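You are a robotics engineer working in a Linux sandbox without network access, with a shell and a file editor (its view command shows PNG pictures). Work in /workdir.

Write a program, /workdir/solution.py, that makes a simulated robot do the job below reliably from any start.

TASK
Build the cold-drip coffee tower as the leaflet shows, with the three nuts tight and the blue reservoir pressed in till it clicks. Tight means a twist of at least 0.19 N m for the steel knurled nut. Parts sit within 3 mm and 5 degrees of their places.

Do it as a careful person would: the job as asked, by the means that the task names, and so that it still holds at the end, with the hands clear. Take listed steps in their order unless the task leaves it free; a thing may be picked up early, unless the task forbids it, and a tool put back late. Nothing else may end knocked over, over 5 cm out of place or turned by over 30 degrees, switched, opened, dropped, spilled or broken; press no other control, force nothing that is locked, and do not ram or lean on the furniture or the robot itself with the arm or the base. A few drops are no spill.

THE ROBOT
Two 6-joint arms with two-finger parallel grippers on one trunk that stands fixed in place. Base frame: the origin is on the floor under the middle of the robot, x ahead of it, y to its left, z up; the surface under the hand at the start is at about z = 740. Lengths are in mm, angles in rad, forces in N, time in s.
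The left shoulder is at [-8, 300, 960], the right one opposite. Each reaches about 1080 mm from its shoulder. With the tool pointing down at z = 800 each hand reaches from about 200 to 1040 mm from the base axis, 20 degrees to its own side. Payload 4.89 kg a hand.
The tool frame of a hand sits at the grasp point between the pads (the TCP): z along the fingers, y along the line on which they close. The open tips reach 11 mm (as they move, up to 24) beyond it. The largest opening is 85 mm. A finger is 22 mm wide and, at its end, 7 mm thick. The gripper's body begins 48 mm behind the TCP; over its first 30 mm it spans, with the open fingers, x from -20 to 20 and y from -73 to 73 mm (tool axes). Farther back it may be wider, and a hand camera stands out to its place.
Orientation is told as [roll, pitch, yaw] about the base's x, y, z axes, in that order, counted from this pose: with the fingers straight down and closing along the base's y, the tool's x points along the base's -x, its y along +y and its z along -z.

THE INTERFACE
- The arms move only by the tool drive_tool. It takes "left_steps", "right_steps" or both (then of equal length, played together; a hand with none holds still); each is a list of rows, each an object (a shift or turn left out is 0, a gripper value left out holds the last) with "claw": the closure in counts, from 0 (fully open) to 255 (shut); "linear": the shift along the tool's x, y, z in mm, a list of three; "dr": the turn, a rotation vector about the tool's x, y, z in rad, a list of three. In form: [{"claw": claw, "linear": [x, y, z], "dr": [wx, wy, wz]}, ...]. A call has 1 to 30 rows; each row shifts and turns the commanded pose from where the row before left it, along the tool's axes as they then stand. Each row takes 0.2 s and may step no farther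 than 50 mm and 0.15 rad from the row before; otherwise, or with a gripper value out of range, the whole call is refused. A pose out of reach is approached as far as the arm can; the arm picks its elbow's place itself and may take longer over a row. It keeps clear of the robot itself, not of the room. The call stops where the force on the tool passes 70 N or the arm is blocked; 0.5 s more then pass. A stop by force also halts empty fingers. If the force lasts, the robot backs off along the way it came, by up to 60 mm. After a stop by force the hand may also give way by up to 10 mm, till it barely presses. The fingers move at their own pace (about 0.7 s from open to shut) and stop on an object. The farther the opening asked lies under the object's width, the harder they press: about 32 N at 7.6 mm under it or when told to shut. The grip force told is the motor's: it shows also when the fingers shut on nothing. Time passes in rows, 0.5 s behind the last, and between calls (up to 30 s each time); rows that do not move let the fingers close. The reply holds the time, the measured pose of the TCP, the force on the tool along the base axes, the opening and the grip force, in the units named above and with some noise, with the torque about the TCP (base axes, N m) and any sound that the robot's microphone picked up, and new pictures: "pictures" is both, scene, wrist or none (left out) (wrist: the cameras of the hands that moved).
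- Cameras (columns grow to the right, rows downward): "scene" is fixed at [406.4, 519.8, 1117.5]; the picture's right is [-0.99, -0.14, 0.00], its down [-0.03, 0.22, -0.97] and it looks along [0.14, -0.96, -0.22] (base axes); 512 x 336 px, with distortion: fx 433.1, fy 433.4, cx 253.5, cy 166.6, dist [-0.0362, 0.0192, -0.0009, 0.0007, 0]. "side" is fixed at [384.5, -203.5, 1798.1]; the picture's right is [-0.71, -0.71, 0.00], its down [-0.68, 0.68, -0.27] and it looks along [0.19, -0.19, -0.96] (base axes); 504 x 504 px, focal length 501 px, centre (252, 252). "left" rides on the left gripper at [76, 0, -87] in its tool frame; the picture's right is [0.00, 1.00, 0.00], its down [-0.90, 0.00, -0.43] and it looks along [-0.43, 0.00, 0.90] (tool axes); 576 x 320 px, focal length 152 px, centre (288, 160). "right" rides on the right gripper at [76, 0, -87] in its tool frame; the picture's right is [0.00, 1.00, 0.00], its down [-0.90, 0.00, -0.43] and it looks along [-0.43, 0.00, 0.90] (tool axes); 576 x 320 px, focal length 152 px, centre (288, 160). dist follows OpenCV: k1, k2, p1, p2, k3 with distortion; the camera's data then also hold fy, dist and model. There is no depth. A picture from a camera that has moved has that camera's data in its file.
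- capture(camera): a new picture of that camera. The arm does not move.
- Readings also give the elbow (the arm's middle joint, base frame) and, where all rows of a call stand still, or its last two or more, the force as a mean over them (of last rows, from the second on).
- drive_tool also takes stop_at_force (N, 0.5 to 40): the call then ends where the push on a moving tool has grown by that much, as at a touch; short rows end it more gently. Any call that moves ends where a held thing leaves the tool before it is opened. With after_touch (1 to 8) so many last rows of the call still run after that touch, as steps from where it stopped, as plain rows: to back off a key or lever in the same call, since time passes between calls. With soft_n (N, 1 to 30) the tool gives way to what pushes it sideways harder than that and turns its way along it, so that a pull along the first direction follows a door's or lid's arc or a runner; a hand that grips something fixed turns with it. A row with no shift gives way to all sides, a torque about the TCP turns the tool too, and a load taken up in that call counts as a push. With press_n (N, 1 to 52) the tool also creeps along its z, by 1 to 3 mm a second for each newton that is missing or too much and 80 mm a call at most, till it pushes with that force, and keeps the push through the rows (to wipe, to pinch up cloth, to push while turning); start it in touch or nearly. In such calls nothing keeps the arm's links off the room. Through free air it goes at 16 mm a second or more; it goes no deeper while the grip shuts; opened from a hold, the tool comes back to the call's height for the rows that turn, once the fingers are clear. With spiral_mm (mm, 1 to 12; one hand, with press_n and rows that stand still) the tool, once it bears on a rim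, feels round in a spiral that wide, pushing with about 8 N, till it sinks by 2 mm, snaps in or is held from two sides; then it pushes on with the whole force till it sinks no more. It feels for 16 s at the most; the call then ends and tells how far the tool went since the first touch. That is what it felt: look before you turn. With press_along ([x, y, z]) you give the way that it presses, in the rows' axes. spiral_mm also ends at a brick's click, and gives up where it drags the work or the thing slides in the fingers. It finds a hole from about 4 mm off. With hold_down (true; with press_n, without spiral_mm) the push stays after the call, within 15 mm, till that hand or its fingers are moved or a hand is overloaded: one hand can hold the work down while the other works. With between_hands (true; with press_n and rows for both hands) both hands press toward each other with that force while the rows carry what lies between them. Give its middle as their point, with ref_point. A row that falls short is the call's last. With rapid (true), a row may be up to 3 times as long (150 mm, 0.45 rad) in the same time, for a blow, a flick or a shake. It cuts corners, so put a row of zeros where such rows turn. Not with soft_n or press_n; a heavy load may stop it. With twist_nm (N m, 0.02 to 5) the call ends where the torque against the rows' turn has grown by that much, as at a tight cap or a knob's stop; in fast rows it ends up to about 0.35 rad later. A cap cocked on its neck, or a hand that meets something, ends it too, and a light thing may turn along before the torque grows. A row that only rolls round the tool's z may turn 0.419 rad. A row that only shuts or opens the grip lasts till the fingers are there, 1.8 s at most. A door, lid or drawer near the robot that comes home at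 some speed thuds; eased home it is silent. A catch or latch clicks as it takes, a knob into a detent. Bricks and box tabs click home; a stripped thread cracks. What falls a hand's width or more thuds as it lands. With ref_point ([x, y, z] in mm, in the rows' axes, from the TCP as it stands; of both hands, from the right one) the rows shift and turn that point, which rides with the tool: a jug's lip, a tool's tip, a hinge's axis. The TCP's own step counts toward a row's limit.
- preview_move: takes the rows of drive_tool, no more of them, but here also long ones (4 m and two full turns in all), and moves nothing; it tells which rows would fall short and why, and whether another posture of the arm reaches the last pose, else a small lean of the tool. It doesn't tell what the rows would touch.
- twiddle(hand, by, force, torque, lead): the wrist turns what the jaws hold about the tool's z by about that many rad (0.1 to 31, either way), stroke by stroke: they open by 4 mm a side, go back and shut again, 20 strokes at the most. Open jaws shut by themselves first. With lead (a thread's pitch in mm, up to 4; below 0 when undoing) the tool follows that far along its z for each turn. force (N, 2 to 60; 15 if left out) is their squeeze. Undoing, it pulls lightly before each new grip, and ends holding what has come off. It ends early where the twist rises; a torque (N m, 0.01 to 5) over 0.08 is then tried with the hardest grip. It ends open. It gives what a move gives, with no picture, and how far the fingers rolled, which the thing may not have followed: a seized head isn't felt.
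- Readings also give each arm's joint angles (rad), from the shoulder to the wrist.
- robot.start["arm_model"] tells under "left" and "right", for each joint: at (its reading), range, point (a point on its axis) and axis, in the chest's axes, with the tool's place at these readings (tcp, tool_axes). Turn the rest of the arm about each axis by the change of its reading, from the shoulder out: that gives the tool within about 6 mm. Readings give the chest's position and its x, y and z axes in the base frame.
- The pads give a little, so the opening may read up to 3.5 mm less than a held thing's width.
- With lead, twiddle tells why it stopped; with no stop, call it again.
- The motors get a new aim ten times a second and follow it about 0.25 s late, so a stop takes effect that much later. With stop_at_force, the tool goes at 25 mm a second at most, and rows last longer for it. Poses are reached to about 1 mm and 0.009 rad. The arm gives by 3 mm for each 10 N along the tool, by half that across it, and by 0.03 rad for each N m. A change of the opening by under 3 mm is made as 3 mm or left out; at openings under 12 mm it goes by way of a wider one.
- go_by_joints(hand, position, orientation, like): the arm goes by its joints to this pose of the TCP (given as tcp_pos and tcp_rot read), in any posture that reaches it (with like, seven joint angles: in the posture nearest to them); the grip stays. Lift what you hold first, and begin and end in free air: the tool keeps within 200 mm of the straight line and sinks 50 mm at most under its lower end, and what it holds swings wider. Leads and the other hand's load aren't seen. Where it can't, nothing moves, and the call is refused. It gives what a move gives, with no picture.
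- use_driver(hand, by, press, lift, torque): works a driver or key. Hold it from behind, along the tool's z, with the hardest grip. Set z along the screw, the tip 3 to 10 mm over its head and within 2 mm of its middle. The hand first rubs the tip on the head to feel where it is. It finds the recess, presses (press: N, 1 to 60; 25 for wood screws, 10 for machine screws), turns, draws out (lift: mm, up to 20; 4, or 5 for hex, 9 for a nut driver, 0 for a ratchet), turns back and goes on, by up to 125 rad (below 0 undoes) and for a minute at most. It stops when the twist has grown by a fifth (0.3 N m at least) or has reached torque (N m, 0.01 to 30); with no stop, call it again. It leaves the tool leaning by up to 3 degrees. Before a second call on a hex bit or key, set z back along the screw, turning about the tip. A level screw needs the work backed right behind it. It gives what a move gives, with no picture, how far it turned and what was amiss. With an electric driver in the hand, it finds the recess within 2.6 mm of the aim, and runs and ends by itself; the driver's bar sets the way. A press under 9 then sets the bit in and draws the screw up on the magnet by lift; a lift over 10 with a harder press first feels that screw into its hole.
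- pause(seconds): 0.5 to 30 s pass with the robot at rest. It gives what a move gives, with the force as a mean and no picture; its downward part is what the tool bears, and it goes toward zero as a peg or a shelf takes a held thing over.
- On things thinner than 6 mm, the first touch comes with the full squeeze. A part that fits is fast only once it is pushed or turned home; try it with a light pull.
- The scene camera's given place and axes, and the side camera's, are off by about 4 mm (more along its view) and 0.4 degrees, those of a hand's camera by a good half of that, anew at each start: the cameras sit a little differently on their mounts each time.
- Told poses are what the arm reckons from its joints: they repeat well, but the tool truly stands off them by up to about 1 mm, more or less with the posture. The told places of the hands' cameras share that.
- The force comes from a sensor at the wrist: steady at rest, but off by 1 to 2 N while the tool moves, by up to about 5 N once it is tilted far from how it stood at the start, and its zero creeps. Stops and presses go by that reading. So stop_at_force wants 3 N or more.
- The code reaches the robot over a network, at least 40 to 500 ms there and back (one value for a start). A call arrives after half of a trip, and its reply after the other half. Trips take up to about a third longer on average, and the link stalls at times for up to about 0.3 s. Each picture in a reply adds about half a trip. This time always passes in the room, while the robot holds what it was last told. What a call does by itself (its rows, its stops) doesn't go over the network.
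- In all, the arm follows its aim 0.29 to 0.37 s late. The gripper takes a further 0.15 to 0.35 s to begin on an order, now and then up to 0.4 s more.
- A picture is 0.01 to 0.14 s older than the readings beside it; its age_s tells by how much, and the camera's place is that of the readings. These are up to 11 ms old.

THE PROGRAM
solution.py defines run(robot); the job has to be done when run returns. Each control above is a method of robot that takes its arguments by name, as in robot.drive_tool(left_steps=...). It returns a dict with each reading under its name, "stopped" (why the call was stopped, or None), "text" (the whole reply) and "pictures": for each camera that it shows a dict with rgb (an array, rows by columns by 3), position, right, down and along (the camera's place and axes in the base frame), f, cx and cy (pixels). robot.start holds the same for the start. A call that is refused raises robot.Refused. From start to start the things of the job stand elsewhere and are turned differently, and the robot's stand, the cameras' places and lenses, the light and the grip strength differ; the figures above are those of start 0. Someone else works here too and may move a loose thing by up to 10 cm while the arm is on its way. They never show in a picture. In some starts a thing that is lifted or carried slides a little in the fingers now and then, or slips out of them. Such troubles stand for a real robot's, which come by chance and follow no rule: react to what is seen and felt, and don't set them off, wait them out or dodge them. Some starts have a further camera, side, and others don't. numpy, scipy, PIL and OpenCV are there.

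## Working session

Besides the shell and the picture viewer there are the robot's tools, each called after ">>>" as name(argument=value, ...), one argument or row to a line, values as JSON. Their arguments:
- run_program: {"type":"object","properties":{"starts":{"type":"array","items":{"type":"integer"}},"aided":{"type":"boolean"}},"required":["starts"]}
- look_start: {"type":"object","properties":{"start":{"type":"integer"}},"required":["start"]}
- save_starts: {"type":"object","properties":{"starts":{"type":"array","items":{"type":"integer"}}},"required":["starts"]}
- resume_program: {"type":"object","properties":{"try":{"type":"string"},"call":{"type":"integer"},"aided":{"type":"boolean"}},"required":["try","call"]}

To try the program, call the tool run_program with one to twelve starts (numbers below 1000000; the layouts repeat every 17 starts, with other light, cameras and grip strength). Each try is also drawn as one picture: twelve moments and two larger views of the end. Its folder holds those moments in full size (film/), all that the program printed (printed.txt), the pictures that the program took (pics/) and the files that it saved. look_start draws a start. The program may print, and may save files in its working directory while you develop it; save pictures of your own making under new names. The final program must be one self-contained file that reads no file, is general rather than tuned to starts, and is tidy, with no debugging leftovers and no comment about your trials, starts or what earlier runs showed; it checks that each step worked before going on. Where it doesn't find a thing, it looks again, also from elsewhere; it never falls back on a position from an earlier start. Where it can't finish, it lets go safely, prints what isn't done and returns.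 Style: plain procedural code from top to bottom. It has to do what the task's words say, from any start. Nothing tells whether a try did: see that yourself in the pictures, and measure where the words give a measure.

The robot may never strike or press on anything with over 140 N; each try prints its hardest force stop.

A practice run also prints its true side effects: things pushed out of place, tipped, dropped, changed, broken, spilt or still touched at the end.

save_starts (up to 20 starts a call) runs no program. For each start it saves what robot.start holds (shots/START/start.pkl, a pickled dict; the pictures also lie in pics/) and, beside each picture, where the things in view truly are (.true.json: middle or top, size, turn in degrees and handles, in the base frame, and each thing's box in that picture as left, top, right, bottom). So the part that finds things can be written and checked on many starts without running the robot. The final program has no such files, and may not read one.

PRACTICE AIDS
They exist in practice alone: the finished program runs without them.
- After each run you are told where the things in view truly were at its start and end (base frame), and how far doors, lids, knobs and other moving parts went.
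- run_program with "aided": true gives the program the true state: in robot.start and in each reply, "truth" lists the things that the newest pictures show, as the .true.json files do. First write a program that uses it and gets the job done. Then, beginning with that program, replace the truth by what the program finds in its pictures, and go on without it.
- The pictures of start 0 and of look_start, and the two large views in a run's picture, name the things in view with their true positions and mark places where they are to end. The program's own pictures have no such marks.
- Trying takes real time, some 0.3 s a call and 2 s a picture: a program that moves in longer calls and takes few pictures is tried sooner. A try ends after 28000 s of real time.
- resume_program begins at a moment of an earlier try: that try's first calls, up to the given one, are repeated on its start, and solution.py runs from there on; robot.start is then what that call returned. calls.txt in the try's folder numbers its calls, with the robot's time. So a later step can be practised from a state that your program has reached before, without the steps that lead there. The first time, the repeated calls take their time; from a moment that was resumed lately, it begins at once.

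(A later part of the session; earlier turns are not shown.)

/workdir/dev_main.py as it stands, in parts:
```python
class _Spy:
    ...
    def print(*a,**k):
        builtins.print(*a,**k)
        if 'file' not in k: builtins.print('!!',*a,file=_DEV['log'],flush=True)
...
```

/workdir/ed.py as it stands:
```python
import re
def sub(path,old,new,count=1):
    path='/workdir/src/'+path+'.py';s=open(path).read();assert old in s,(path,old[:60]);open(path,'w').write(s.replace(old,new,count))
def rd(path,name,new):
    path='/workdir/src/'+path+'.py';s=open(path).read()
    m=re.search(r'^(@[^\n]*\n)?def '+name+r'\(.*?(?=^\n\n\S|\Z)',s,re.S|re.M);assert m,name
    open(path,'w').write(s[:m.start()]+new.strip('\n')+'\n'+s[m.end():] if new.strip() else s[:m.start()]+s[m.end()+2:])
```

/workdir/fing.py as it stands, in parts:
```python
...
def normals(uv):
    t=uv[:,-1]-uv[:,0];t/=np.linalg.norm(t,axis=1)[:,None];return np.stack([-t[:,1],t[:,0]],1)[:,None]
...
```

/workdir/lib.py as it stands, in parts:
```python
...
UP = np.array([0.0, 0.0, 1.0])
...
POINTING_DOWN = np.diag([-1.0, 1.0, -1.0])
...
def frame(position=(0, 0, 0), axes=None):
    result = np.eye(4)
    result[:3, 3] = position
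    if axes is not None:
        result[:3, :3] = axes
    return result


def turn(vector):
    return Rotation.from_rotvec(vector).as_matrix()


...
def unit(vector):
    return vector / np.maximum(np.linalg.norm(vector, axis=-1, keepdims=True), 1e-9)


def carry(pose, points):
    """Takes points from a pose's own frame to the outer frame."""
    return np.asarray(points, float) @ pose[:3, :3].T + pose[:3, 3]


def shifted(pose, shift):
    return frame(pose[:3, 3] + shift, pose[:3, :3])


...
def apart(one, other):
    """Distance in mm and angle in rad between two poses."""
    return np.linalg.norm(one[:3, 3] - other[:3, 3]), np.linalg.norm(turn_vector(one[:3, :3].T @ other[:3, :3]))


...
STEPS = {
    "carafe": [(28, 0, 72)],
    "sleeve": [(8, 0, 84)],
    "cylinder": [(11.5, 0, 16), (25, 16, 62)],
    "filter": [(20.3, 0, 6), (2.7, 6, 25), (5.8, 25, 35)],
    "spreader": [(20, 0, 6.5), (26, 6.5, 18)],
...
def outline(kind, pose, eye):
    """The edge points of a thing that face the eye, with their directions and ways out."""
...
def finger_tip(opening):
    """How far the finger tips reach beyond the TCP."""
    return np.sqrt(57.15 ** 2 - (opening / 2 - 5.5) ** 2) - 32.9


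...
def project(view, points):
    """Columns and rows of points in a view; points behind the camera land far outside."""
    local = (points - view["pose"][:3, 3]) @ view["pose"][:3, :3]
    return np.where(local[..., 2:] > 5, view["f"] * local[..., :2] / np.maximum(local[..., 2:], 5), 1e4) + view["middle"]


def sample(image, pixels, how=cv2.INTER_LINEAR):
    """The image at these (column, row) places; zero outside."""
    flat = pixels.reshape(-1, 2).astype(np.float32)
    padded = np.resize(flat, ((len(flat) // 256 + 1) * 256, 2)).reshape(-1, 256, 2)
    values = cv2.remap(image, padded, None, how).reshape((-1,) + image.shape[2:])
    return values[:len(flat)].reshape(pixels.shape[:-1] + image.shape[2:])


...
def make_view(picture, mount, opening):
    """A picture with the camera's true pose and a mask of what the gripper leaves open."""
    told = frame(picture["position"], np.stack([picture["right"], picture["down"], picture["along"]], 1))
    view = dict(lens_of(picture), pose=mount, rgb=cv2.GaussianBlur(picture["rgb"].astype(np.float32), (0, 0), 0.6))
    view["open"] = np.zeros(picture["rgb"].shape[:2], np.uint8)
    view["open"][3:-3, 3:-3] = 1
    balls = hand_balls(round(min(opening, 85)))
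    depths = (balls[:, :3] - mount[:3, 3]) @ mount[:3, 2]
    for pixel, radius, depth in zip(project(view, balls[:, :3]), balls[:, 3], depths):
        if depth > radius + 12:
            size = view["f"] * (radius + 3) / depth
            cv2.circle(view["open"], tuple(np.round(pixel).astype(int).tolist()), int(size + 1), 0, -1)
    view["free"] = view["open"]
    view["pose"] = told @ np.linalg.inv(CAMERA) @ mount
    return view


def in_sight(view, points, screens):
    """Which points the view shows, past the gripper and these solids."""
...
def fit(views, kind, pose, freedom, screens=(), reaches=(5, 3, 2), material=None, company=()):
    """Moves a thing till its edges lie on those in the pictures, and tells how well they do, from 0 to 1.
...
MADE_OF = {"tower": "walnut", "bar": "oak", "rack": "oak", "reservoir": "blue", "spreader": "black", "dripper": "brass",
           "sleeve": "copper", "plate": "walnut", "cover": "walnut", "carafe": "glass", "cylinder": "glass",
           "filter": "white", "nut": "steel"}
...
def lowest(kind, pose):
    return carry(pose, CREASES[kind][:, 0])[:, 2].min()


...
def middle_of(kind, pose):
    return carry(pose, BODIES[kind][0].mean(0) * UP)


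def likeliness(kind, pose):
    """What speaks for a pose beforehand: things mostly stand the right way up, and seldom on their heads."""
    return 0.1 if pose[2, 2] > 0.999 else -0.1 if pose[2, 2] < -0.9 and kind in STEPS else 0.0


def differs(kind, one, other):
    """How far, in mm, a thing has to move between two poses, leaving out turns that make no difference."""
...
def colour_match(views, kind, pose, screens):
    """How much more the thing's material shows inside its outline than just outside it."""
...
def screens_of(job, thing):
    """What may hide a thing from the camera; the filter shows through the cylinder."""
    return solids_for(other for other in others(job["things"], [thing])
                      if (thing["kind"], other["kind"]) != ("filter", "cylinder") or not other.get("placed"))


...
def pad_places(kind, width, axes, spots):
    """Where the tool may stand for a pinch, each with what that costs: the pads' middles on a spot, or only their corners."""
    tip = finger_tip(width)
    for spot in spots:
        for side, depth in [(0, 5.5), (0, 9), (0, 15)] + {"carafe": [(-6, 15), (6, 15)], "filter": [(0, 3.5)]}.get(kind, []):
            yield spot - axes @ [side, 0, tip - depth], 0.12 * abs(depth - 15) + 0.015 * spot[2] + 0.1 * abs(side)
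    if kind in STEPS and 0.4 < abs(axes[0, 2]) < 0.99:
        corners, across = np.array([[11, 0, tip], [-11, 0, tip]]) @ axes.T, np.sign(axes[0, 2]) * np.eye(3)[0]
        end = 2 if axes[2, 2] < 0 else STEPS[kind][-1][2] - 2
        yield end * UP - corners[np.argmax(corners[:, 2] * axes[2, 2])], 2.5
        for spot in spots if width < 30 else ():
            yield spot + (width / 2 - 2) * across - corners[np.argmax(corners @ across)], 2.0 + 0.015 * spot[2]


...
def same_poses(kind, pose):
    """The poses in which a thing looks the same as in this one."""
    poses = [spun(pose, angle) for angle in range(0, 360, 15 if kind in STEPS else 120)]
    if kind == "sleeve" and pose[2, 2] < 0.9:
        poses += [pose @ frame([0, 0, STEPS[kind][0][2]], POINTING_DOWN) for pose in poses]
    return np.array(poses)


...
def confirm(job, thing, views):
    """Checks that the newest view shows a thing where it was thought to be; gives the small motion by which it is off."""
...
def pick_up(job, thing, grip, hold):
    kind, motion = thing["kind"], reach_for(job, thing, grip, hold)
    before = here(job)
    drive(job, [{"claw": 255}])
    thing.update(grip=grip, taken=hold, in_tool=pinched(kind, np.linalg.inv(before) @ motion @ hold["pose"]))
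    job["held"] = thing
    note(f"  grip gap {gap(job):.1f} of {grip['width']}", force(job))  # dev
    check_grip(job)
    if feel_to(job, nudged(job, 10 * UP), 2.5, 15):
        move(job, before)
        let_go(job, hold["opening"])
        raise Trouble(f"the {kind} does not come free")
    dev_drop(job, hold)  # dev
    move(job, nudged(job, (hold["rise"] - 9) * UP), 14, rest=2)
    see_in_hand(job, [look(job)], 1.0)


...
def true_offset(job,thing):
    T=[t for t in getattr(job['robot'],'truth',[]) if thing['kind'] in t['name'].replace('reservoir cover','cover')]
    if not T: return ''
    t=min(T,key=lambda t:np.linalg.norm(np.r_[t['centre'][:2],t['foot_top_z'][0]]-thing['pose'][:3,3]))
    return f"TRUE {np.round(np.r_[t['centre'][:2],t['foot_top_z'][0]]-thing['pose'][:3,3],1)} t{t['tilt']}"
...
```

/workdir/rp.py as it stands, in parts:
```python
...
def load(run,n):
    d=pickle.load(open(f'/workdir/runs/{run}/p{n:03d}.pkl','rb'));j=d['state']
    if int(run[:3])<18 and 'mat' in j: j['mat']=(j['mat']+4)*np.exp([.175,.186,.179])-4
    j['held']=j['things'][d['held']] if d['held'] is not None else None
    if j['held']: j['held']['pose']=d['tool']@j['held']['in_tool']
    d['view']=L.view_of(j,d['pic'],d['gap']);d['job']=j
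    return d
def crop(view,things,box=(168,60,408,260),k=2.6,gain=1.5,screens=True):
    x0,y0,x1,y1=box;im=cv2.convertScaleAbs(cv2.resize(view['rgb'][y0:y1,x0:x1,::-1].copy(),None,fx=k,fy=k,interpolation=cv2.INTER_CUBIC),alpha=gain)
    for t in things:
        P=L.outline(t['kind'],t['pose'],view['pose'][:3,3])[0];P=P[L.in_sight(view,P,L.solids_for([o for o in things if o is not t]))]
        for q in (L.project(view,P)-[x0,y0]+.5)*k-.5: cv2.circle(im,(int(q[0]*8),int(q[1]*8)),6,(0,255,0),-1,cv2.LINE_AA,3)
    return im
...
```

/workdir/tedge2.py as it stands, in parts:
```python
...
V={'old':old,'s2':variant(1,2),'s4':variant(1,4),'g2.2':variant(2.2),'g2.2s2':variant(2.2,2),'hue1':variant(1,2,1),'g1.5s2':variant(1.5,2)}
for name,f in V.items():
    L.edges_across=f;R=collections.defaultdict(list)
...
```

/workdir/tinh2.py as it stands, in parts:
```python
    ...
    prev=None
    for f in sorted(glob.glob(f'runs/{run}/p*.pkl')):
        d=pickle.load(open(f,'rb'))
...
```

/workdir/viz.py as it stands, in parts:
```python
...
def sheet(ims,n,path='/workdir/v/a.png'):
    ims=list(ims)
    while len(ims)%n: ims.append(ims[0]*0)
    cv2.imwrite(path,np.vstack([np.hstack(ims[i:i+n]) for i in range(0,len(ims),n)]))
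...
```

```bash
cd /workdir && python3 - <<'E'
s=open('tedge2.py').read()
a=s.index("V={");
s=s[:a]+'''
def v2(c,s0,clip=1.0):
    def edges_across(view,pixels,normals,reach):
        offsets = np.arange(-reach - 1.5, reach + 1.51, 0.5)
        colours = L.sample(view["rgb"], pixels[:, None] + offsets[:, None] * normals[:, None], cv2.INTER_CUBIC)
        change, level = colours[:, 2:] - colours[:, :-2], colours[:, 1:-1] + 4
        brighter = (change * L.unit(level)).sum(-1)
        size = np.sqrt(np.maximum(16 * (change ** 2).sum(-1) - 15 * brighter ** 2, 0))
        before, peak, after = size[:, 1:-3], size[:, 2:-2], size[:, 3:-1]
        found = (peak > before) & (peak >= after)
        nudge = np.where(found, 0.25 * (before - after) / np.minimum(before + after - 2 * peak, -1e-6), 0)
        lv=np.linalg.norm(level[:, 2:-2], axis=-1)
        contrast = peak / (lv + 40)
        var=1/np.maximum(np.log((peak**2+1)/(size[:,:-4]*size[:,4:]+1)),0.3)
        nudge+=np.clip(c*np.maximum(var-s0,0)*brighter[:,2:-2]/lv,-clip,clip)
        return offsets[3:-3] + nudge, found * contrast ** 2 / (contrast ** 2 + 0.07 ** 2)
    return edges_across
V={f'{c},{s0}':v2(c,s0) for c,s0 in eval(sys.argv[1])}
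'''+s[s.index("for name,f in V"):]
open('tedge3.py','w').write(s)
E
python3 tedge3.py "[(0,0),(1,0),(1,.5),(1.5,.5),(2,.5),(2,.8),(3,.8)]"
```

```text
0,0 all 67/-22 car 50/-14 cov 73/-23 cyl 56/-16 dri 67/-22 fil 64/-6 nut 66/-18 pla 64/-12 res 66/-14 s0 80/-29 s10 84/-30 s11 83/-28 s14 76/-24 s2 71/-47 s3 78/-54 s4 76/-25 s6 77/-57 s8 67/-60 sle 73/-34 spr 75/-27
1,0 all 67/-20 car 51/-11 cov 73/-14 cyl 56/-17 dri 69/-33 fil 63/-7 nut 63/-22 pla 63/-5 res 66/-8 s0 83/-25 s10 83/-17 s11 82/-21 s14 77/-19 s2 71/-35 s3 77/-44 s4 79/-26 s6 81/-43 s8 74/-41 sle 75/-29 spr 73/-28
1,0.5 all 67/-21 car 51/-13 cov 72/-22 cyl 56/-16 dri 68/-26 fil 64/-6 nut 65/-19 pla 64/-11 res 66/-10 s0 81/-29 s10 84/-24 s11 83/-26 s14 76/-23 s2 72/-39 s3 78/-47 s4 75/-25 s6 80/-46 s8 72/-47 sle 74/-31 spr 74/-27
1.5,0.5 all 67/-20 car 51/-13 cov 72/-21 cyl 56/-16 dri 68/-28 fil 64/-6 nut 65/-19 pla 63/-10 res 66/-8 s0 82/-27 s10 83/-23 s11 82/-25 s14 76/-22 s2 71/-35 s3 76/-41 s4 76/-26 s6 81/-41 s8 74/-41 sle 74/-30 spr 74/-28
2,0.5 all 67/-19 car 51/-12 cov 72/-21 cyl 56/-16 dri 68/-29 fil 63/-6 nut 65/-20 pla 62/-8 res 65/-5 s0 82/-25 s10 82/-20 s11 81/-24 s14 76/-21 s2 72/-33 s3 75/-35 s4 73/-26 s6 82/-35 s8 74/-34 sle 74/-28 spr 73/-28
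2,0.8 all 67/-21 car 50/-13 cov 72/-23 cyl 56/-16 dri 67/-25 fil 64/-6 nut 65/-19 pla 63/-11 res 66/-8 s0 80/-29 s10 83/-27 s11 82/-27 s14 77/-26 s2 72/-37 s3 76/-40 s4 72/-25 s6 80/-42 s8 72/-43 sle 73/-30 spr 74/-27
3,0.8 all 67/-20 car 50/-12 cov 71/-23 cyl 56/-16 dri 67/-27 fil 63/-6 nut 65/-19 pla 62/-10 res 65/-6 s0 79/-27 s10 83/-25 s11 81/-27 s14 76/-27 s2 72/-33 s3 74/-32 s4 73/-24 s6 80/-33 s8 73/-32 sle 73/-28 spr 74/-27
```

```bash
cd /workdir && rm edgecases.pkl && python3 - <<'E'
from ed import *
sub('30_see','''    view["free"] = view["open"]
''','''    slot = [[-11, side * min(opening / 2 - 1.5, 10), z] for side, z in ((1, 40), (1, -38), (-1, -38), (-1, 40))]
    if opening > 8:
        cv2.fillConvexPoly(view["open"], np.round(project(view, np.array(slot))).astype(np.int32), 1)
    view["free"] = view["open"]
''')
sub('50_plan','''    tip = finger_tip(width)
    for spot in spots:
        for side, depth in''','''    tip = finger_tip(width)
    for spot in spots:
        awkward = 0.1 * abs(spot[2] - 66) if kind == "sleeve" else 0.015 * spot[2]
        for side, depth in''')
sub('50_plan','0.12 * abs(depth - 15) + 0.015 * spot[2] + 0.1 * abs(side)','0.12 * abs(depth - 15) + 0.1 * abs(side) + awkward')
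E
./mk dev_main.py; python3 - <<'E'
from rp import *
ims=[]
for r,n in (('017_start8',53),('017_start8',59),('017_start11',129),('017_start0',44),('017_start4',157),('017_start6',54)):
    d=load(r,n);v=d['view'];im=v['rgb'].copy();im[v['open']==0,1]+=50;v['rgb']=im
    ims.append(crop(v,[d['job']['held']] if d['job']['held'] else [],box=(188,100,388,320),k=2))
sheet(ims,3)
E
```

```text
(no output)
```

View /workdir/v/a.png

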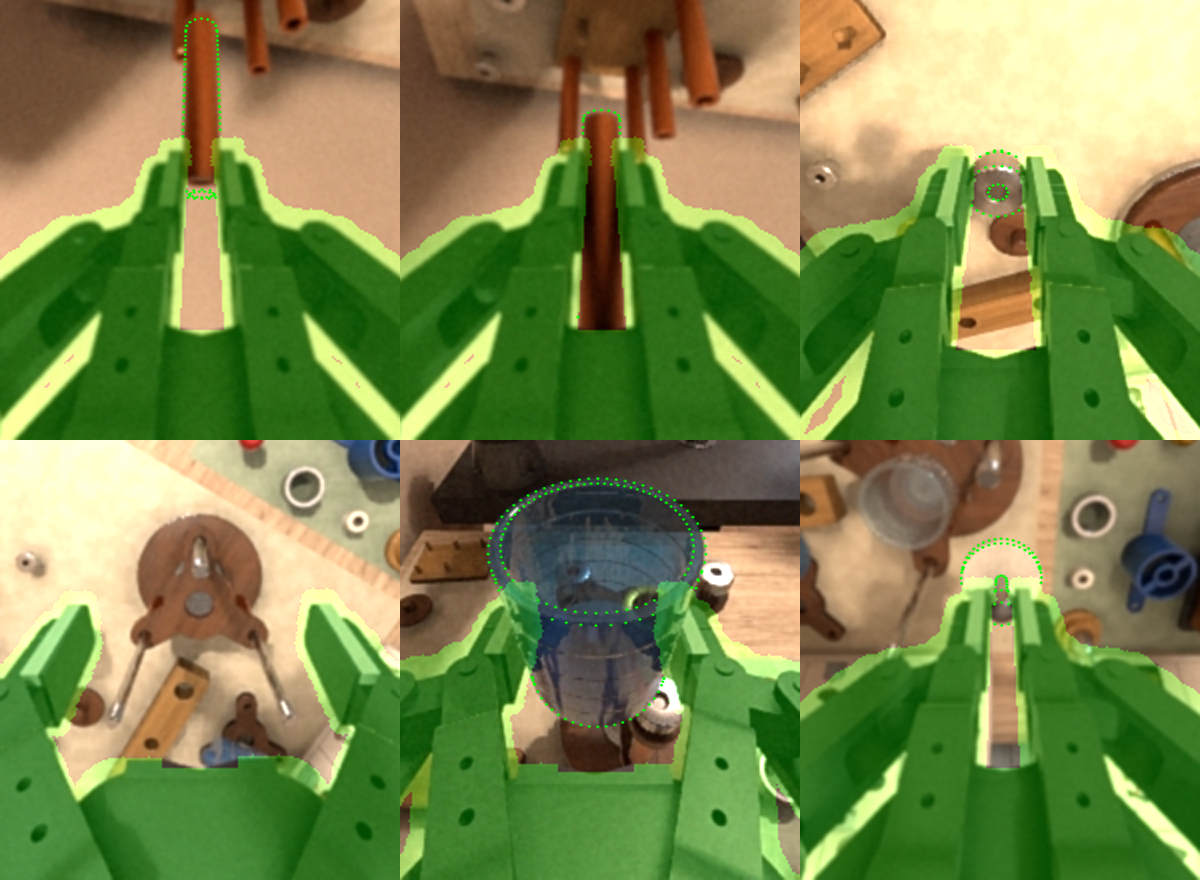

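```bash
cd /workdir && python3 - <<'E'
from ed import *
sub('30_see','(1, -38), (-1, -38)','(1, -34), (-1, -34)')
E
./mk dev_main.py; cat > mkhand.py <<'E'
from rp import *
import glob,os
out=[]
for run in sorted(os.listdir('runs')):
    if run[:3] not in('016','017'): continue
    last=None
    for f in sorted(glob.glob(f'runs/{run}/p*.pkl')):
        d=pickle.load(open(f,'rb'));n=int(f[-7:-4])
        if d['held'] is None or not d['truth']: last=None;continue
        h=d['state']['things'][d['held']];pose=d['tool']@h['in_tool'];k=h['kind']
        last=(last or 0)+1
        if last>3: continue
        T=[t for t in d['truth'] if k in t['name'].replace('reservoir cover','cover')]
        c=L.carry(pose,[0,0,(L.STEPS[k][-1][2] if k in L.STEPS else 12)/2]);ok=None
        if T and k!='plate':
            t=min(T,key=lambda t:np.linalg.norm(np.array(t['centre'])-c));off=np.array(t['centre'])-c;tilt=np.degrees(np.arccos(min(1,pose[2,2])))
            dt=abs(tilt-t['tilt']); dt=min(dt,abs(180-tilt-t['tilt'])) if k=='sleeve' else dt
            ok=bool(np.linalg.norm(off)<2.6 and dt<2.6) if np.linalg.norm(off)<40 else None
        out.append((run,n,k,h['grip']['lean'],ok))
pickle.dump(out,open('handcases.pkl','wb'))
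import collections;print(collections.Counter((o[2],o[4]) for o in out))
E
python3 mkhand.py
```

```text
Counter({('sleeve', True): 216, ('plate', None): 76, ('nut', True): 69, ('nut', None): 50, ('reservoir', None): 44, ('carafe', True): 41, ('filter', True): 39, ('spreader', True): 38, ('cylinder', True): 37, ('dripper', True): 24, ('sleeve', False): 24, ('cover', True): 22, ('nut', False): 6, ('carafe', False): 2, ('cover', False): 2})
```

```bash
cd /workdir && python3 - <<'E'
from ed import *
rd('60_act','see_in_hand','''def held_poses(held, tool, view, doubt):
    """The poses that a held thing may have: the known one, then slid, swung and upended ones, each fitted to the view."""
    kind, pose, (x, y, z) = held["kind"], tool @ held["in_tool"], tool[:3, :3].T
    pads = carry(tool, [0, 0, finger_tip(held["grip"]["width"]) - 8])

    def fitted(guess, shift, angle, reaches, slide=np.zeros(3)):
        lever = pads - middle_of(kind, guess)
        freedom = [np.r_[way, 0, 0, 0] for way in (shift * x, 0.15 * y, shift * z, slide)] \\
            + [np.r_[np.cross(lever, axis), axis] for axis in (angle * y, 0.002 * x, 0.002 * z)]
        return fit([view], kind, guess, np.array(freedom), (), reaches)

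    swing = 0.015 if kind == "sleeve" else 0.005
    yield fitted(pose, 0.6 * doubt, swing * doubt, (3, 2, 2))
    for way in [-UP] + [sign * pose[:3, 2] for sign in (-1, 1) if pose[2, 2] < 0.9]:
        way = unit(way - y * (way @ y))
        for length in range(2, 33, 3):
            yield fitted(shifted(pose, length * way), 0.5, 1.5 * swing, (3, 2, 2), 1.5 * way)
    for angle in (-0.3, -0.18, -0.08, 0, 0.08, 0.18, 0.3):
        yield fitted(frame(pads, turn(angle * y)) @ shifted(pose, -pads), 0.7, 0.04, (4, 3, 2))
    if kind == "nut":
        yield fitted(upended(kind, pose), 0.7, swing, (3, 2, 2))


def see_in_hand(job, views, doubt=0.4):
    pass
''')
sub('35_find','''def likeliness(''','''def upended(kind, pose):
    return pose @ frame([0, 0, STEPS[kind][-1][2]], POINTING_DOWN)


def likeliness(''')
sub('50_plan','pose @ frame([0, 0, STEPS[kind][0][2]], POINTING_DOWN) for pose in poses','upended(kind, pose) for pose in poses')
E
./mk dev_main.py; cat > thand.py <<'E'
from rp import *
C=pickle.load(open('handcases.pkl','rb'));part=int(sys.argv[1]);R=[]
rng=np.random.default_rng(part)
for i,(run,n,k,lean,ok) in enumerate(C):
    if i%2!=part: continue
    d=load(run,n);j=d['job'];h=j['held'];T=d['tool'];v=dict(d['view'],pose=T@j['mount']);y=T[:3,1]
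    pads=L.carry(T,[0,0,L.finger_tip(h['grip']['width'])-8])
    def feats(prior):
        o=[]
        for p,s in L.held_poses(dict(h,in_tool=np.linalg.inv(T)@prior),T,v,1.0 if 1 else .4):
            N=L.in_sight(v,L.outline(k,p,v['pose'][:3,3])[0],[]).sum()
            o.append((p,s,L.colour_match([v],k,p,[]),N))
        return o
    p0=T@h['in_tool'];F=feats(p0);tests=[('none',0,p0,F)]
    if ok is not False:
        base=F[0][0];way=L.unit(-L.UP+y*y[2])
        a=rng.choice([3,6,10,18,27] if k in('sleeve','carafe','cylinder','reservoir') else [3,6,10]);q=L.shifted(base,-a*way);tests.append(('slide',a,q,feats(q)))
        a=rng.choice([-.25,-.12,.12,.25]);q=L.frame(pads,L.turn(a*y))@L.shifted(base,-pads);tests.append(('swing',a,q,feats(q)))
    R.append(dict(run=run,n=n,kind=k,lean=lean,ok=ok,tests=tests,pads=pads,y=y,low=float(L.carry(np.linalg.inv(p0),pads)[2])))
pickle.dump(R,open(f'thand{part}.pkl','wb'))
E
export OMP_NUM_THREADS=1 OPENBLAS_NUM_THREADS=1; (python3 thand.py 0 & python3 thand.py 1; wait)
```

```text
(no output)
```

```bash
cd /workdir && cat > thand2.py <<'E'
from viz import *
import collections
R=sum((pickle.load(open(f'thand{p}.pkl','rb')) for p in (0,1)),[])
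def foot_err(k,a,b): return L.differs(k,a,b)
def decide(r,prior,F,P):
    k=r['kind'];cw=0 if L.MADE_OF[k] in L.PALE else P['cw']
    E=np.array([N*(s+cw*c-P['b']) for p,s,c,N in F])/np.sqrt(max(F[0][3],20))
    ang=np.array([L.apart(p,F[0][0])[1] for p,*_ in F]);dist=np.array([np.linalg.norm(L.carry(p@np.linalg.inv(F[0][0]),r['pads'])-r['pads']) for p,*_ in F])
    E[1:]-=(P['m']+P['ma']*np.minimum(ang,P.get('cap',.35))+P['md']*np.minimum(dist,30))[1:]
    return int(np.argmax(E)),E
def evaluate(P,verbose=False):
    S=collections.defaultdict(lambda:[0,0]);fa=[]
    for r in R:
        if r['ok'] is False:
            if verbose:
                _,_,p,F=r['tests'][0];i,E=decide(r,p,F,P);fa.append(f"real {r['run'][2:]}:{r['n']} {r['kind'][:3]} d{np.round(F[i][0][:3,3]-p[:3,3])} a{L.apart(F[i][0],p)[1]:.2f} +{E[i]-E[0]:.1f}")
            continue
        base=r['tests'][0][3][0][0];k=r['kind'][:3]
        if k=='sle' and r['low']<48: k='low'
        for what,a,prior,F in r['tests']:
            i,E=decide(r,prior,F,P);e=foot_err(r['kind'],F[i][0],base);bad=e>3
            S[k,what][0]+=bad;S[k,what][1]+=1
            if bad and what=='none': fa.append(f"FA {r['run'][2:]}:{r['n']} {k} e{e:.1f} a{L.apart(F[i][0],base)[1]:.2f} +{E[i]-E[0]:.1f}")
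    print(P,' '.join(f"{k}:"+'/'.join(str(S[k,w][0]) for w in('none','slide','swing'))+f"({S[k,'none'][1]})" for k in sorted({k for k,_ in S})))
    if verbose: print('; '.join(fa))
if __name__=='__main__':
  for P in eval(sys.argv[1]): evaluate(P,len(sys.argv)>2)
E
python3 thand2.py "[dict(cw=.3,b=.3,m=m,ma=ma,md=.01) for m,ma in ((.3,2),(.5,2),(.5,4),(.8,2))]+[dict(cw=cw,b=b,m=.5,ma=3,md=.01) for cw,b in ((0,.3),(.6,.3),(.6,.6),(.3,.5),(.3,.15))]"; python3 thand2.py "[dict(cw=.3,b=.3,m=.5,ma=3,md=.01)]" v
```

```text
{'cw': 0.3, 'b': 0.3, 'm': 0.3, 'ma': 2, 'md': 0.01} car:6/11/7(41) cov:0/0/0(22) cyl:7/1/12(37) dri:0/0/2(24) fil:0/0/0(39) low:7/1/23(30) nut:0/0/6(119) pla:6/7/13(76) res:4/6/13(44) sle:6/6/43(186) spr:1/0/2(38)
{'cw': 0.3, 'b': 0.3, 'm': 0.5, 'ma': 2, 'md': 0.01} car:0/12/8(41) cov:0/0/0(22) cyl:2/1/13(37) dri:0/0/2(24) fil:0/1/1(39) low:4/1/23(30) nut:0/0/6(119) pla:4/7/13(76) res:3/6/14(44) sle:5/6/45(186) spr:1/0/2(38)
{'cw': 0.3, 'b': 0.3, 'm': 0.5, 'ma': 4, 'md': 0.01} car:0/12/11(41) cov:0/0/1(22) cyl:0/1/16(37) dri:0/0/4(24) fil:0/1/4(39) low:3/1/23(30) nut:0/0/17(119) pla:4/6/17(76) res:3/6/15(44) sle:5/6/70(186) spr:0/0/2(38)
{'cw': 0.3, 'b': 0.3, 'm': 0.8, 'ma': 2, 'md': 0.01} car:0/13/9(41) cov:0/0/1(22) cyl:0/1/15(37) dri:0/0/5(24) fil:0/4/2(39) low:2/1/23(30) nut:0/0/15(119) pla:3/5/13(76) res:3/9/14(44) sle:4/6/54(186) spr:0/0/2(38)
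{'cw': 0, 'b': 0.3, 'm': 0.5, 'ma': 3, 'md': 0.01} car:0/12/10(41) cov:0/0/1(22) cyl:0/1/14(37) dri:0/0/3(24) fil:0/1/2(39) low:0/1/23(30) nut:0/0/11(119) pla:2/4/15(76) res:4/10/10(44) sle:4/5/50(186) spr:0/0/2(38)
{'cw': 0.6, 'b': 0.3, 'm': 0.5, 'ma': 3, 'md': 0.01} car:0/12/10(41) cov:0/0/0(22) cyl:0/1/14(37) dri:0/0/4(24) fil:0/1/2(39) low:9/6/23(30) nut:0/0/11(119) pla:4/7/15(76) res:9/10/16(44) sle:6/13/75(186) spr:1/0/2(38)
{'cw': 0.6, 'b': 0.6, 'm': 0.5, 'ma': 3, 'md': 0.01} car:0/28/10(41) cov:0/0/0(22) cyl:0/5/15(37) dri:0/0/2(24) fil:0/1/3(39) low:0/0/23(30) nut:0/0/10(119) pla:4/9/18(76) res:2/4/13(44) sle:5/6/47(186) spr:0/0/2(38)
{'cw': 0.3, 'b': 0.5, 'm': 0.5, 'ma': 3, 'md': 0.01} car:0/20/10(41) cov:0/0/1(22) cyl:0/1/15(37) dri:0/0/2(24) fil:0/1/2(39) low:0/1/23(30) nut:0/0/10(119) pla:4/7/17(76) res:2/5/10(44) sle:3/6/45(186) spr:0/0/2(38)
{'cw': 0.3, 'b': 0.15, 'm': 0.5, 'ma': 3, 'md': 0.01} car:6/12/10(41) cov:0/0/0(22) cyl:1/2/15(37) dri:0/0/4(24) fil:0/1/2(39) low:9/5/23(30) nut:0/1/11(119) pla:4/6/15(76) res:9/10/15(44) sle:7/10/74(186) spr:1/0/2(38)
{'cw': 0.3, 'b': 0.3, 'm': 0.5, 'ma': 3, 'md': 0.01} car:0/12/10(41) cov:0/0/0(22) cyl:0/1/14(37) dri:0/0/3(24) fil:0/1/2(39) low:4/1/23(30) nut:0/0/11(119) pla:4/6/14(76) res:3/6/14(44) sle:5/6/61(186) spr:1/0/2(38)
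real 6_start12:14 car d[  1.  -0. -10.] a0.00 +2.6; real 6_start12:135 cov d[ 0.  0. -5.] a0.00 +2.8; real 6_start9:76 sle d[ 0.  0. -0.] a0.00 +0.0; FA 7_start1:21 sle e3.8 a0.04 +8.2; FA 7_start10:33 low e23.1 a0.01 +0.7; FA 7_start10:142 res e26.5 a0.00 +0.6; real 7_start11:21 sle d[ 0.  7. -1.] a0.10 +0.9; real 7_start11:89 sle d[0. 0. 0.] a0.00 +0.0; real 7_start11:159 nut d[0. 0. 0.] a0.00 +0.0; real 7_start11:197 nut d[-0. -0. -0.] a0.00 +0.0; real 7_start11:254 nut d[-0. -0. -0.] a0.00 +0.0; real 7_start14:20 sle d[  0.  -0. -27.] a0.00 +2.6; real 7_start14:22 sle d[ -1.  -0. -31.] a0.01 +1.4; real 7_start3:21 sle d[ 0. -0.  0.] a0.00 +0.0; real 7_start3:33 sle d[-0.  0. -0.] a0.00 +0.0; FA 7_start5:130 res e3.4 a0.06 +2.4; real 7_start8:47 car d[  0.  -0. -12.] a0.00 +1.0; real 7_start8:61 sle d[-0. -0. -0.] a0.00 +0.0; real 7_start8:85 sle d[11. -0. -0.] a0.13 +6.8; real 7_start8:99 sle d[-0.  0. -0.] a0.00 +0.0; FA 7_start8:139 low e26.7 a0.00 +0.1; real 7_start8:141 sle d[-0.  0. -0.] a0.00 +0.0; real 7_start8:199 sle d[-0. -0. -0.] a0.00 +0.0; FA 6_start7:33 low e26.3 a0.00 +1.6; real 6_start9:77 sle d[-0.  0. -0.] a0.00 +0.0; FA 6_start9:90 pla e3.5 a0.04 +0.3; FA 6_start9:92 pla e3.0 a0.04 +0.3; real 6_start9:138 cov d[ 0.  0. -4.] a0.00 +1.2; FA 7_start1:22 sle e5.5 a0.06 +5.8; real 7_start11:90 sle d[ 0.  0. -0.] a0.01 +0.0; real 7_start11:158 nut d[ 0. -0. 19.] a3.14 +1.8; real 7_start11:160 nut d[ 0.  0. -0.] a0.00 +0.0; real 7_start11:238 nut d[-0. -0. -0.] a0.00 +0.0; real 7_start14:21 sle d[ -1.   0. -29.] a0.01 +1.4; FA 7_start14:63 pla e23.9 a0.00 +0.9; real 7_start3:20 sle d[ 0. -0. -0.] a0.01 +0.0; real 7_start3:22 sle d[-0.  0.  0.] a0.00 +0.0; FA 7_start3:42 pla e4.7 a0.06 +0.2; FA 7_start4:73 sle e32.0 a0.00 +0.3; FA 7_start4:87 sle e20.1 a0.00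 +0.1; FA 7_start5:57 spr e3.4 a0.13 +0.0; FA 7_start5:153 res e3.1 a0.05 +2.3; FA 7_start6:33 low e10.5 a0.18 +0.0; real 7_start8:53 sle d[ 0. -0. -5.] a0.01 +2.1; real 7_start8:60 sle d[ 0. -0.  0.] a0.00 +0.0; FA 7_start8:84 sle e10.8 a0.01 +0.4; real 7_start8:86 sle d[11.  0. -0.] a0.13 +5.3; real 7_start8:98 sle d[ -0.   0. -13.] a0.00 +0.1; real 7_start8:140 sle d[ -0.   0. -14.] a0.01 +0.0; real 7_start8:174 sle d[-0.  0. -0.] a0.00 +0.0; real 7_start8:200 sle d[-0. -0. -0.] a0.00 +0.0
```

```bash
cd /workdir && python3 - <<'E'
s=open('thand2.py').read()
s=s.replace("E=np.array([N*(s+cw*c-P['b']) for p,s,c,N in F])","b=P['b']*max(s+cw*c for p,s,c,N in F);E=np.array([N*(s+cw*c-b) for p,s,c,N in F])")
open('thand2.py','w').write(s)
E
python3 thand2.py "[dict(cw=cw,b=b,m=m,ma=ma,md=.02) for cw in (.15,.3) for b in (.45,.55,.65) for m,ma in ((.4,2),(.4,3))]"; python3 thand2.py "[dict(cw=.3,b=.55,m=.4,ma=2.5,md=.02)]" v | tr ';' '\n' | grep -E 'FA|\+[0-9]\.[1-9]|\+[1-9]' | tr '\n' ';'; python3 rp.py 017_start8 84 85
```

```text
{'cw': 0.15, 'b': 0.45, 'm': 0.4, 'ma': 2, 'md': 0.02} car:2/11/7(41) cov:0/0/0(22) cyl:4/1/12(37) dri:0/0/1(24) fil:0/0/0(39) low:2/0/21(30) nut:0/0/6(119) pla:4/7/14(76) res:3/5/9(44) sle:3/5/28(186) spr:0/0/2(38)
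{'cw': 0.15, 'b': 0.45, 'm': 0.4, 'ma': 3, 'md': 0.02} car:2/11/10(41) cov:0/0/1(22) cyl:2/1/12(37) dri:0/0/2(24) fil:0/0/1(39) low:0/0/21(30) nut:0/0/8(119) pla:4/7/15(76) res:3/5/10(44) sle:3/5/39(186) spr:0/0/2(38)
{'cw': 0.15, 'b': 0.55, 'm': 0.4, 'ma': 2, 'md': 0.02} car:0/10/6(41) cov:0/0/0(22) cyl:4/1/12(37) dri:0/0/1(24) fil:0/0/0(39) low:1/1/21(30) nut:0/0/6(119) pla:4/7/14(76) res:3/5/6(44) sle:3/5/22(186) spr:0/0/2(38)
{'cw': 0.15, 'b': 0.55, 'm': 0.4, 'ma': 3, 'md': 0.02} car:0/11/10(41) cov:0/0/1(22) cyl:2/1/12(37) dri:0/0/2(24) fil:0/0/1(39) low:0/1/21(30) nut:0/0/8(119) pla:4/7/15(76) res:3/5/7(44) sle:3/5/35(186) spr:0/0/2(38)
{'cw': 0.15, 'b': 0.65, 'm': 0.4, 'ma': 2, 'md': 0.02} car:0/15/6(41) cov:0/0/1(22) cyl:4/1/12(37) dri:0/0/0(24) fil:0/0/0(39) low:1/1/21(30) nut:0/0/6(119) pla:4/7/14(76) res:3/5/5(44) sle:3/5/22(186) spr:0/0/2(38)
{'cw': 0.15, 'b': 0.65, 'm': 0.4, 'ma': 3, 'md': 0.02} car:0/15/9(41) cov:0/0/1(22) cyl:2/1/12(37) dri:0/0/1(24) fil:0/0/2(39) low:0/1/21(30) nut:0/0/9(119) pla:4/7/15(76) res:3/5/5(44) sle:3/5/30(186) spr:0/0/2(38)
{'cw': 0.3, 'b': 0.45, 'm': 0.4, 'ma': 2, 'md': 0.02} car:2/11/7(41) cov:0/0/0(22) cyl:4/1/12(37) dri:0/0/2(24) fil:0/0/0(39) low:2/0/21(30) nut:0/0/6(119) pla:5/7/13(76) res:2/5/10(44) sle:3/6/31(186) spr:0/0/2(38)
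{'cw': 0.3, 'b': 0.45, 'm': 0.4, 'ma': 3, 'md': 0.02} car:2/11/10(41) cov:0/0/1(22) cyl:2/1/12(37) dri:0/0/2(24) fil:0/0/1(39) low:0/0/22(30) nut:0/0/8(119) pla:5/7/14(76) res:2/5/11(44) sle:3/5/40(186) spr:0/0/2(38)
{'cw': 0.3, 'b': 0.55, 'm': 0.4, 'ma': 2, 'md': 0.02} car:0/10/6(41) cov:0/0/0(22) cyl:4/1/12(37) dri:0/0/2(24) fil:0/0/0(39) low:2/0/21(30) nut:0/0/6(119) pla:5/9/13(76) res:2/5/7(44) sle:3/5/25(186) spr:0/0/2(38)
{'cw': 0.3, 'b': 0.55, 'm': 0.4, 'ma': 3, 'md': 0.02} car:0/11/10(41) cov:0/0/1(22) cyl:2/1/12(37) dri:0/0/2(24) fil:0/0/1(39) low:0/0/21(30) nut:0/0/8(119) pla:5/7/14(76) res:2/5/8(44) sle:3/5/33(186) spr:0/0/2(38)
{'cw': 0.3, 'b': 0.65, 'm': 0.4, 'ma': 2, 'md': 0.02} car:0/15/6(41) cov:0/0/0(22) cyl:4/1/12(37) dri:0/0/1(24) fil:0/0/0(39) low:1/0/21(30) nut:0/0/6(119) pla:5/9/13(76) res:2/5/5(44) sle:3/5/21(186) spr:0/0/2(38)
{'cw': 0.3, 'b': 0.65, 'm': 0.4, 'ma': 3, 'md': 0.02} car:0/15/9(41) cov:0/0/1(22) cyl:2/1/12(37) dri:0/0/2(24) fil:0/0/2(39) low:0/0/21(30) nut:0/0/9(119) pla:5/8/14(76) res:2/5/5(44) sle:3/5/28(186) spr:0/0/2(38)
real 6_start12:14 car d[  1.  -0. -10.] a0.00 +2.6; real 6_start12:135 cov d[ 0.  0. -5.] a0.00 +2.8; FA 6_start7:49 cyl e3.0 a0.09 +0.1; FA 7_start0:48 cyl e3.1 a0.10 +0.0; FA 7_start1:21 sle e3.8 a0.04 +5.6; real 7_start11:21 sle d[ 0.  7. -1.] a0.10 +1.0; real 7_start14:20 sle d[  0.  -0. -27.] a0.00 +2.2; real 7_start14:22 sle d[ -1.  -0. -31.] a0.01 +0.9; FA 7_start5:130 res e3.4 a0.06 +1.3; real 7_start8:47 car d[  0.  -0. -12.] a0.00 +1.2; real 7_start8:85 sle d[11. -0. -0.] a0.13 +4.9; FA 6_start7:48 cyl e3.0 a0.10 +0.1; FA 6_start9:90 pla e4.3 a0.05 +0.4; FA 6_start9:92 pla e3.0 a0.04 +0.3; real 6_start9:138 cov d[ 0.  0. -5.] a0.00 +1.1; FA 7_start1:22 sle e5.5 a0.06 +3.9; real 7_start11:158 nut d[ 0. -0.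 19.] a3.14 +1.6; real 7_start14:21 sle d[-1. -0. -3.] a0.01 +1.2; FA 7_start14:63 pla e23.9 a0.00 +1.1; FA 7_start2:116 pla e3.1 a0.04 +0.0; FA 7_start3:42 pla e4.7 a0.06 +0.3; FA 7_start5:153 res e3.1 a0.05 +1.1; real 7_start8:53 sle d[ 0. -0. -5.] a0.01 +2.1; FA 7_start8:84 sle e10.8 a0.01 +0.3; real 7_start8:86 sle d[-4.  0.  0.] a0.05 +3.8;
```

View /workdir/v/a.png

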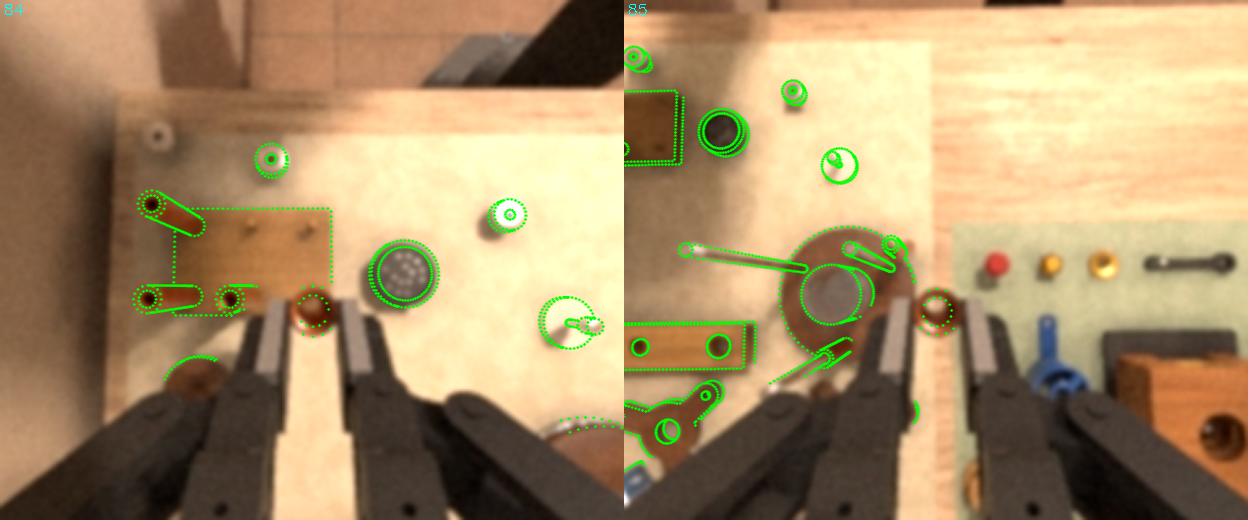

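```bash
cd /workdir && sed -i 's|/np.sqrt(max(F\[0\]\[3\],20))|/(F[0][3]+30)|' thand2.py && python3 thand2.py "[dict(cw=.3,b=.55,m=m,ma=ma,md=.0015) for m,ma in ((.03,.2),(.04,.2),(.04,.3),(.05,.3),(.06,.2))]"; sed -i 's/{E\[i\]-E\[0\]:.1f}/{10*(E[i]-E[0]):.1f}/g' thand2.py; python3 thand2.py "[dict(cw=.3,b=.55,m=.04,ma=.25,md=.0015)]" v | tr ';' '\n' | grep -E 'FA|\+[0-9]\.[1-9]|\+[1-9]' | tr '\n' ';'
```

```text
{'cw': 0.3, 'b': 0.55, 'm': 0.03, 'ma': 0.2, 'md': 0.0015} car:0/10/8(41) cov:0/0/0(22) cyl:4/1/12(37) dri:0/0/2(24) fil:0/0/0(39) low:2/0/21(30) nut:0/0/6(119) pla:5/6/13(76) res:2/5/7(44) sle:3/5/28(186) spr:0/0/2(38)
{'cw': 0.3, 'b': 0.55, 'm': 0.04, 'ma': 0.2, 'md': 0.0015} car:0/11/9(41) cov:0/0/1(22) cyl:2/1/13(37) dri:0/0/2(24) fil:0/1/1(39) low:2/0/21(30) nut:0/0/7(119) pla:4/6/13(76) res:2/5/8(44) sle:3/5/31(186) spr:0/0/2(38)
{'cw': 0.3, 'b': 0.55, 'm': 0.04, 'ma': 0.3, 'md': 0.0015} car:0/11/10(41) cov:0/0/1(22) cyl:0/1/14(37) dri:0/0/3(24) fil:0/1/2(39) low:0/0/22(30) nut:0/0/10(119) pla:4/6/15(76) res:2/5/11(44) sle:3/5/40(186) spr:0/0/2(38)
{'cw': 0.3, 'b': 0.55, 'm': 0.05, 'ma': 0.3, 'md': 0.0015} car:0/11/10(41) cov:0/0/1(22) cyl:0/1/15(37) dri:0/0/5(24) fil:0/2/4(39) low:0/0/22(30) nut:0/0/13(119) pla:3/5/15(76) res:2/7/11(44) sle:3/5/43(186) spr:0/0/2(38)
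{'cw': 0.3, 'b': 0.55, 'm': 0.06, 'ma': 0.2, 'md': 0.0015} car:0/14/10(41) cov:0/0/1(22) cyl:0/1/15(37) dri:0/0/3(24) fil:0/3/2(39) low:0/0/21(30) nut:0/0/11(119) pla:2/5/13(76) res:2/7/10(44) sle:3/5/37(186) spr:0/0/2(38)
real 6_start12:14 car d[  1.  -0. -10.] a0.00 +2.1; real 6_start12:135 cov d[ 0.  0. -5.] a0.00 +2.2; FA 7_start1:21 sle e3.8 a0.04 +5.0; real 7_start11:21 sle d[ 0.  7. -1.] a0.10 +0.8; real 7_start14:20 sle d[  0.  -0. -27.] a0.00 +1.8; real 7_start14:22 sle d[ -1.  -0. -31.] a0.01 +0.8; FA 7_start5:130 res e3.4 a0.06 +1.1; real 7_start8:47 car d[  0.  -0. -12.] a0.00 +1.0; real 7_start8:85 sle d[11. -0. -0.] a0.13 +4.3; FA 6_start7:48 cyl e3.0 a0.10 +0.0; FA 6_start9:90 pla e3.5 a0.04 +0.2; FA 6_start9:92 pla e3.0 a0.04 +0.2; real 6_start9:138 cov d[ 0.  0. -5.] a0.00 +0.9; FA 7_start1:22 sle e5.5 a0.06 +3.5; real 7_start11:158 nut d[ 0. -0. 19.] a3.14 +1.3; real 7_start14:21 sle d[ -1.   0. -29.] a0.01 +1.0; FA 7_start14:63 pla e23.9 a0.00 +0.7; FA 7_start3:42 pla e4.7 a0.06 +0.1; FA 7_start5:153 res e3.1 a0.05 +1.0; real 7_start8:53 sle d[ 0. -0. -5.] a0.01 +1.7; FA 7_start8:84 sle e10.8 a0.01 +0.2; real 7_start8:86 sle d[-4.  0.  0.] a0.05 +3.4;
```

```bash
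cd /workdir && cat > tflip.py <<'E'
from rp import *
import glob,os,re
# upright vs upended scores for nuts in close views
for run in sys.argv[1:]:
    txt=open(f'runs/{run}/log.txt').read();o=[]
    for m in re.finditer(r'nut (?:final|park) [^\n]*tilt (\d+)[^\n]*\n(?:  feel[^\n]*\n)*  pic (\d+)\n  confirm[^\n]*\n(?:  feel[^\n]*\n)*  pic (\d+)',txt):
        ds=[load(run,int(m.group(k))) for k in (2,3)];j=ds[1]['job'];T=ds[1]['tool']
        t=min((t for t in j['things'] if t['kind']=='nut' and not t.get('placed')),key=lambda t:np.linalg.norm((t['pose'][:3,3]-T[:3,3])[:2]))
        tr=[x['tilt'] for x in ds[1]['truth'] if 'nut' in x['name'] and np.linalg.norm(np.array(x['centre'])-L.middle_of('nut',t['pose']))<15]
        S=L.screens_of(j,t);V=[d['view'] for d in ds]
        up=L.upended('nut',t['pose']);up=L.shifted(up,(L.lowest('nut',t['pose'])-L.lowest('nut',up))*L.UP)
        a=L.fit(V,'nut',t['pose'],L.SLIDING,S,(4,3,2));b=L.fit(V,'nut',up,L.SLIDING,S,(4,3,2))
        o.append(f"{m.group(1)}>{tr} {a[1]:.2f}/{b[1]:.2f}")
    print(run,'; '.join(o))
E
python3 tflip.py 017_start{11,0,1,4,5,10,14} 016_start{9,12}
```

```text
017_start11 0>[0] 0.59/0.40; 0>[] 0.68/0.55; 0>[180] 0.61/0.64; 0>[180] 0.58/0.62; 0>[0] 0.63/0.27; 90>[] 0.63/0.50; 90>[] 0.56/0.36; 0>[] 0.64/0.41; 62>[] 0.64/0.42; 90>[] 0.67/0.35; 90>[] 0.57/0.41; 0>[] 0.63/0.44; 0>[] 0.64/0.43
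017_start0 0>[0] 0.60/0.38; 0>[] 0.61/0.38; 0>[0] 0.72/0.37; 0>[0] 0.57/0.34
017_start1 0>[] 0.63/0.45; 0>[] 0.36/0.23; 0>[0] 0.67/0.40; 0>[0] 0.66/0.38; 0>[0] 0.65/0.42
017_start4 0>[0] 0.68/0.46; 0>[0] 0.62/0.33; 0>[] 0.66/0.46; 0>[] 0.65/0.43
017_start5 0>[] 0.56/0.36; 0>[0] 0.58/0.36; 0>[0] 0.59/0.33
017_start10 0>[0] 0.67/0.40; 0>[] 0.62/0.33; 0>[] 0.64/0.34; 0>[0] 0.71/0.52; 0>[0] 0.69/0.45
017_start14 0>[] 0.67/0.48; 0>[0] 0.52/0.27; 0>[0] 0.63/0.49; 0>[0] 0.59/0.30; 0>[0] 0.65/0.45
016_start9 
016_start12 
```

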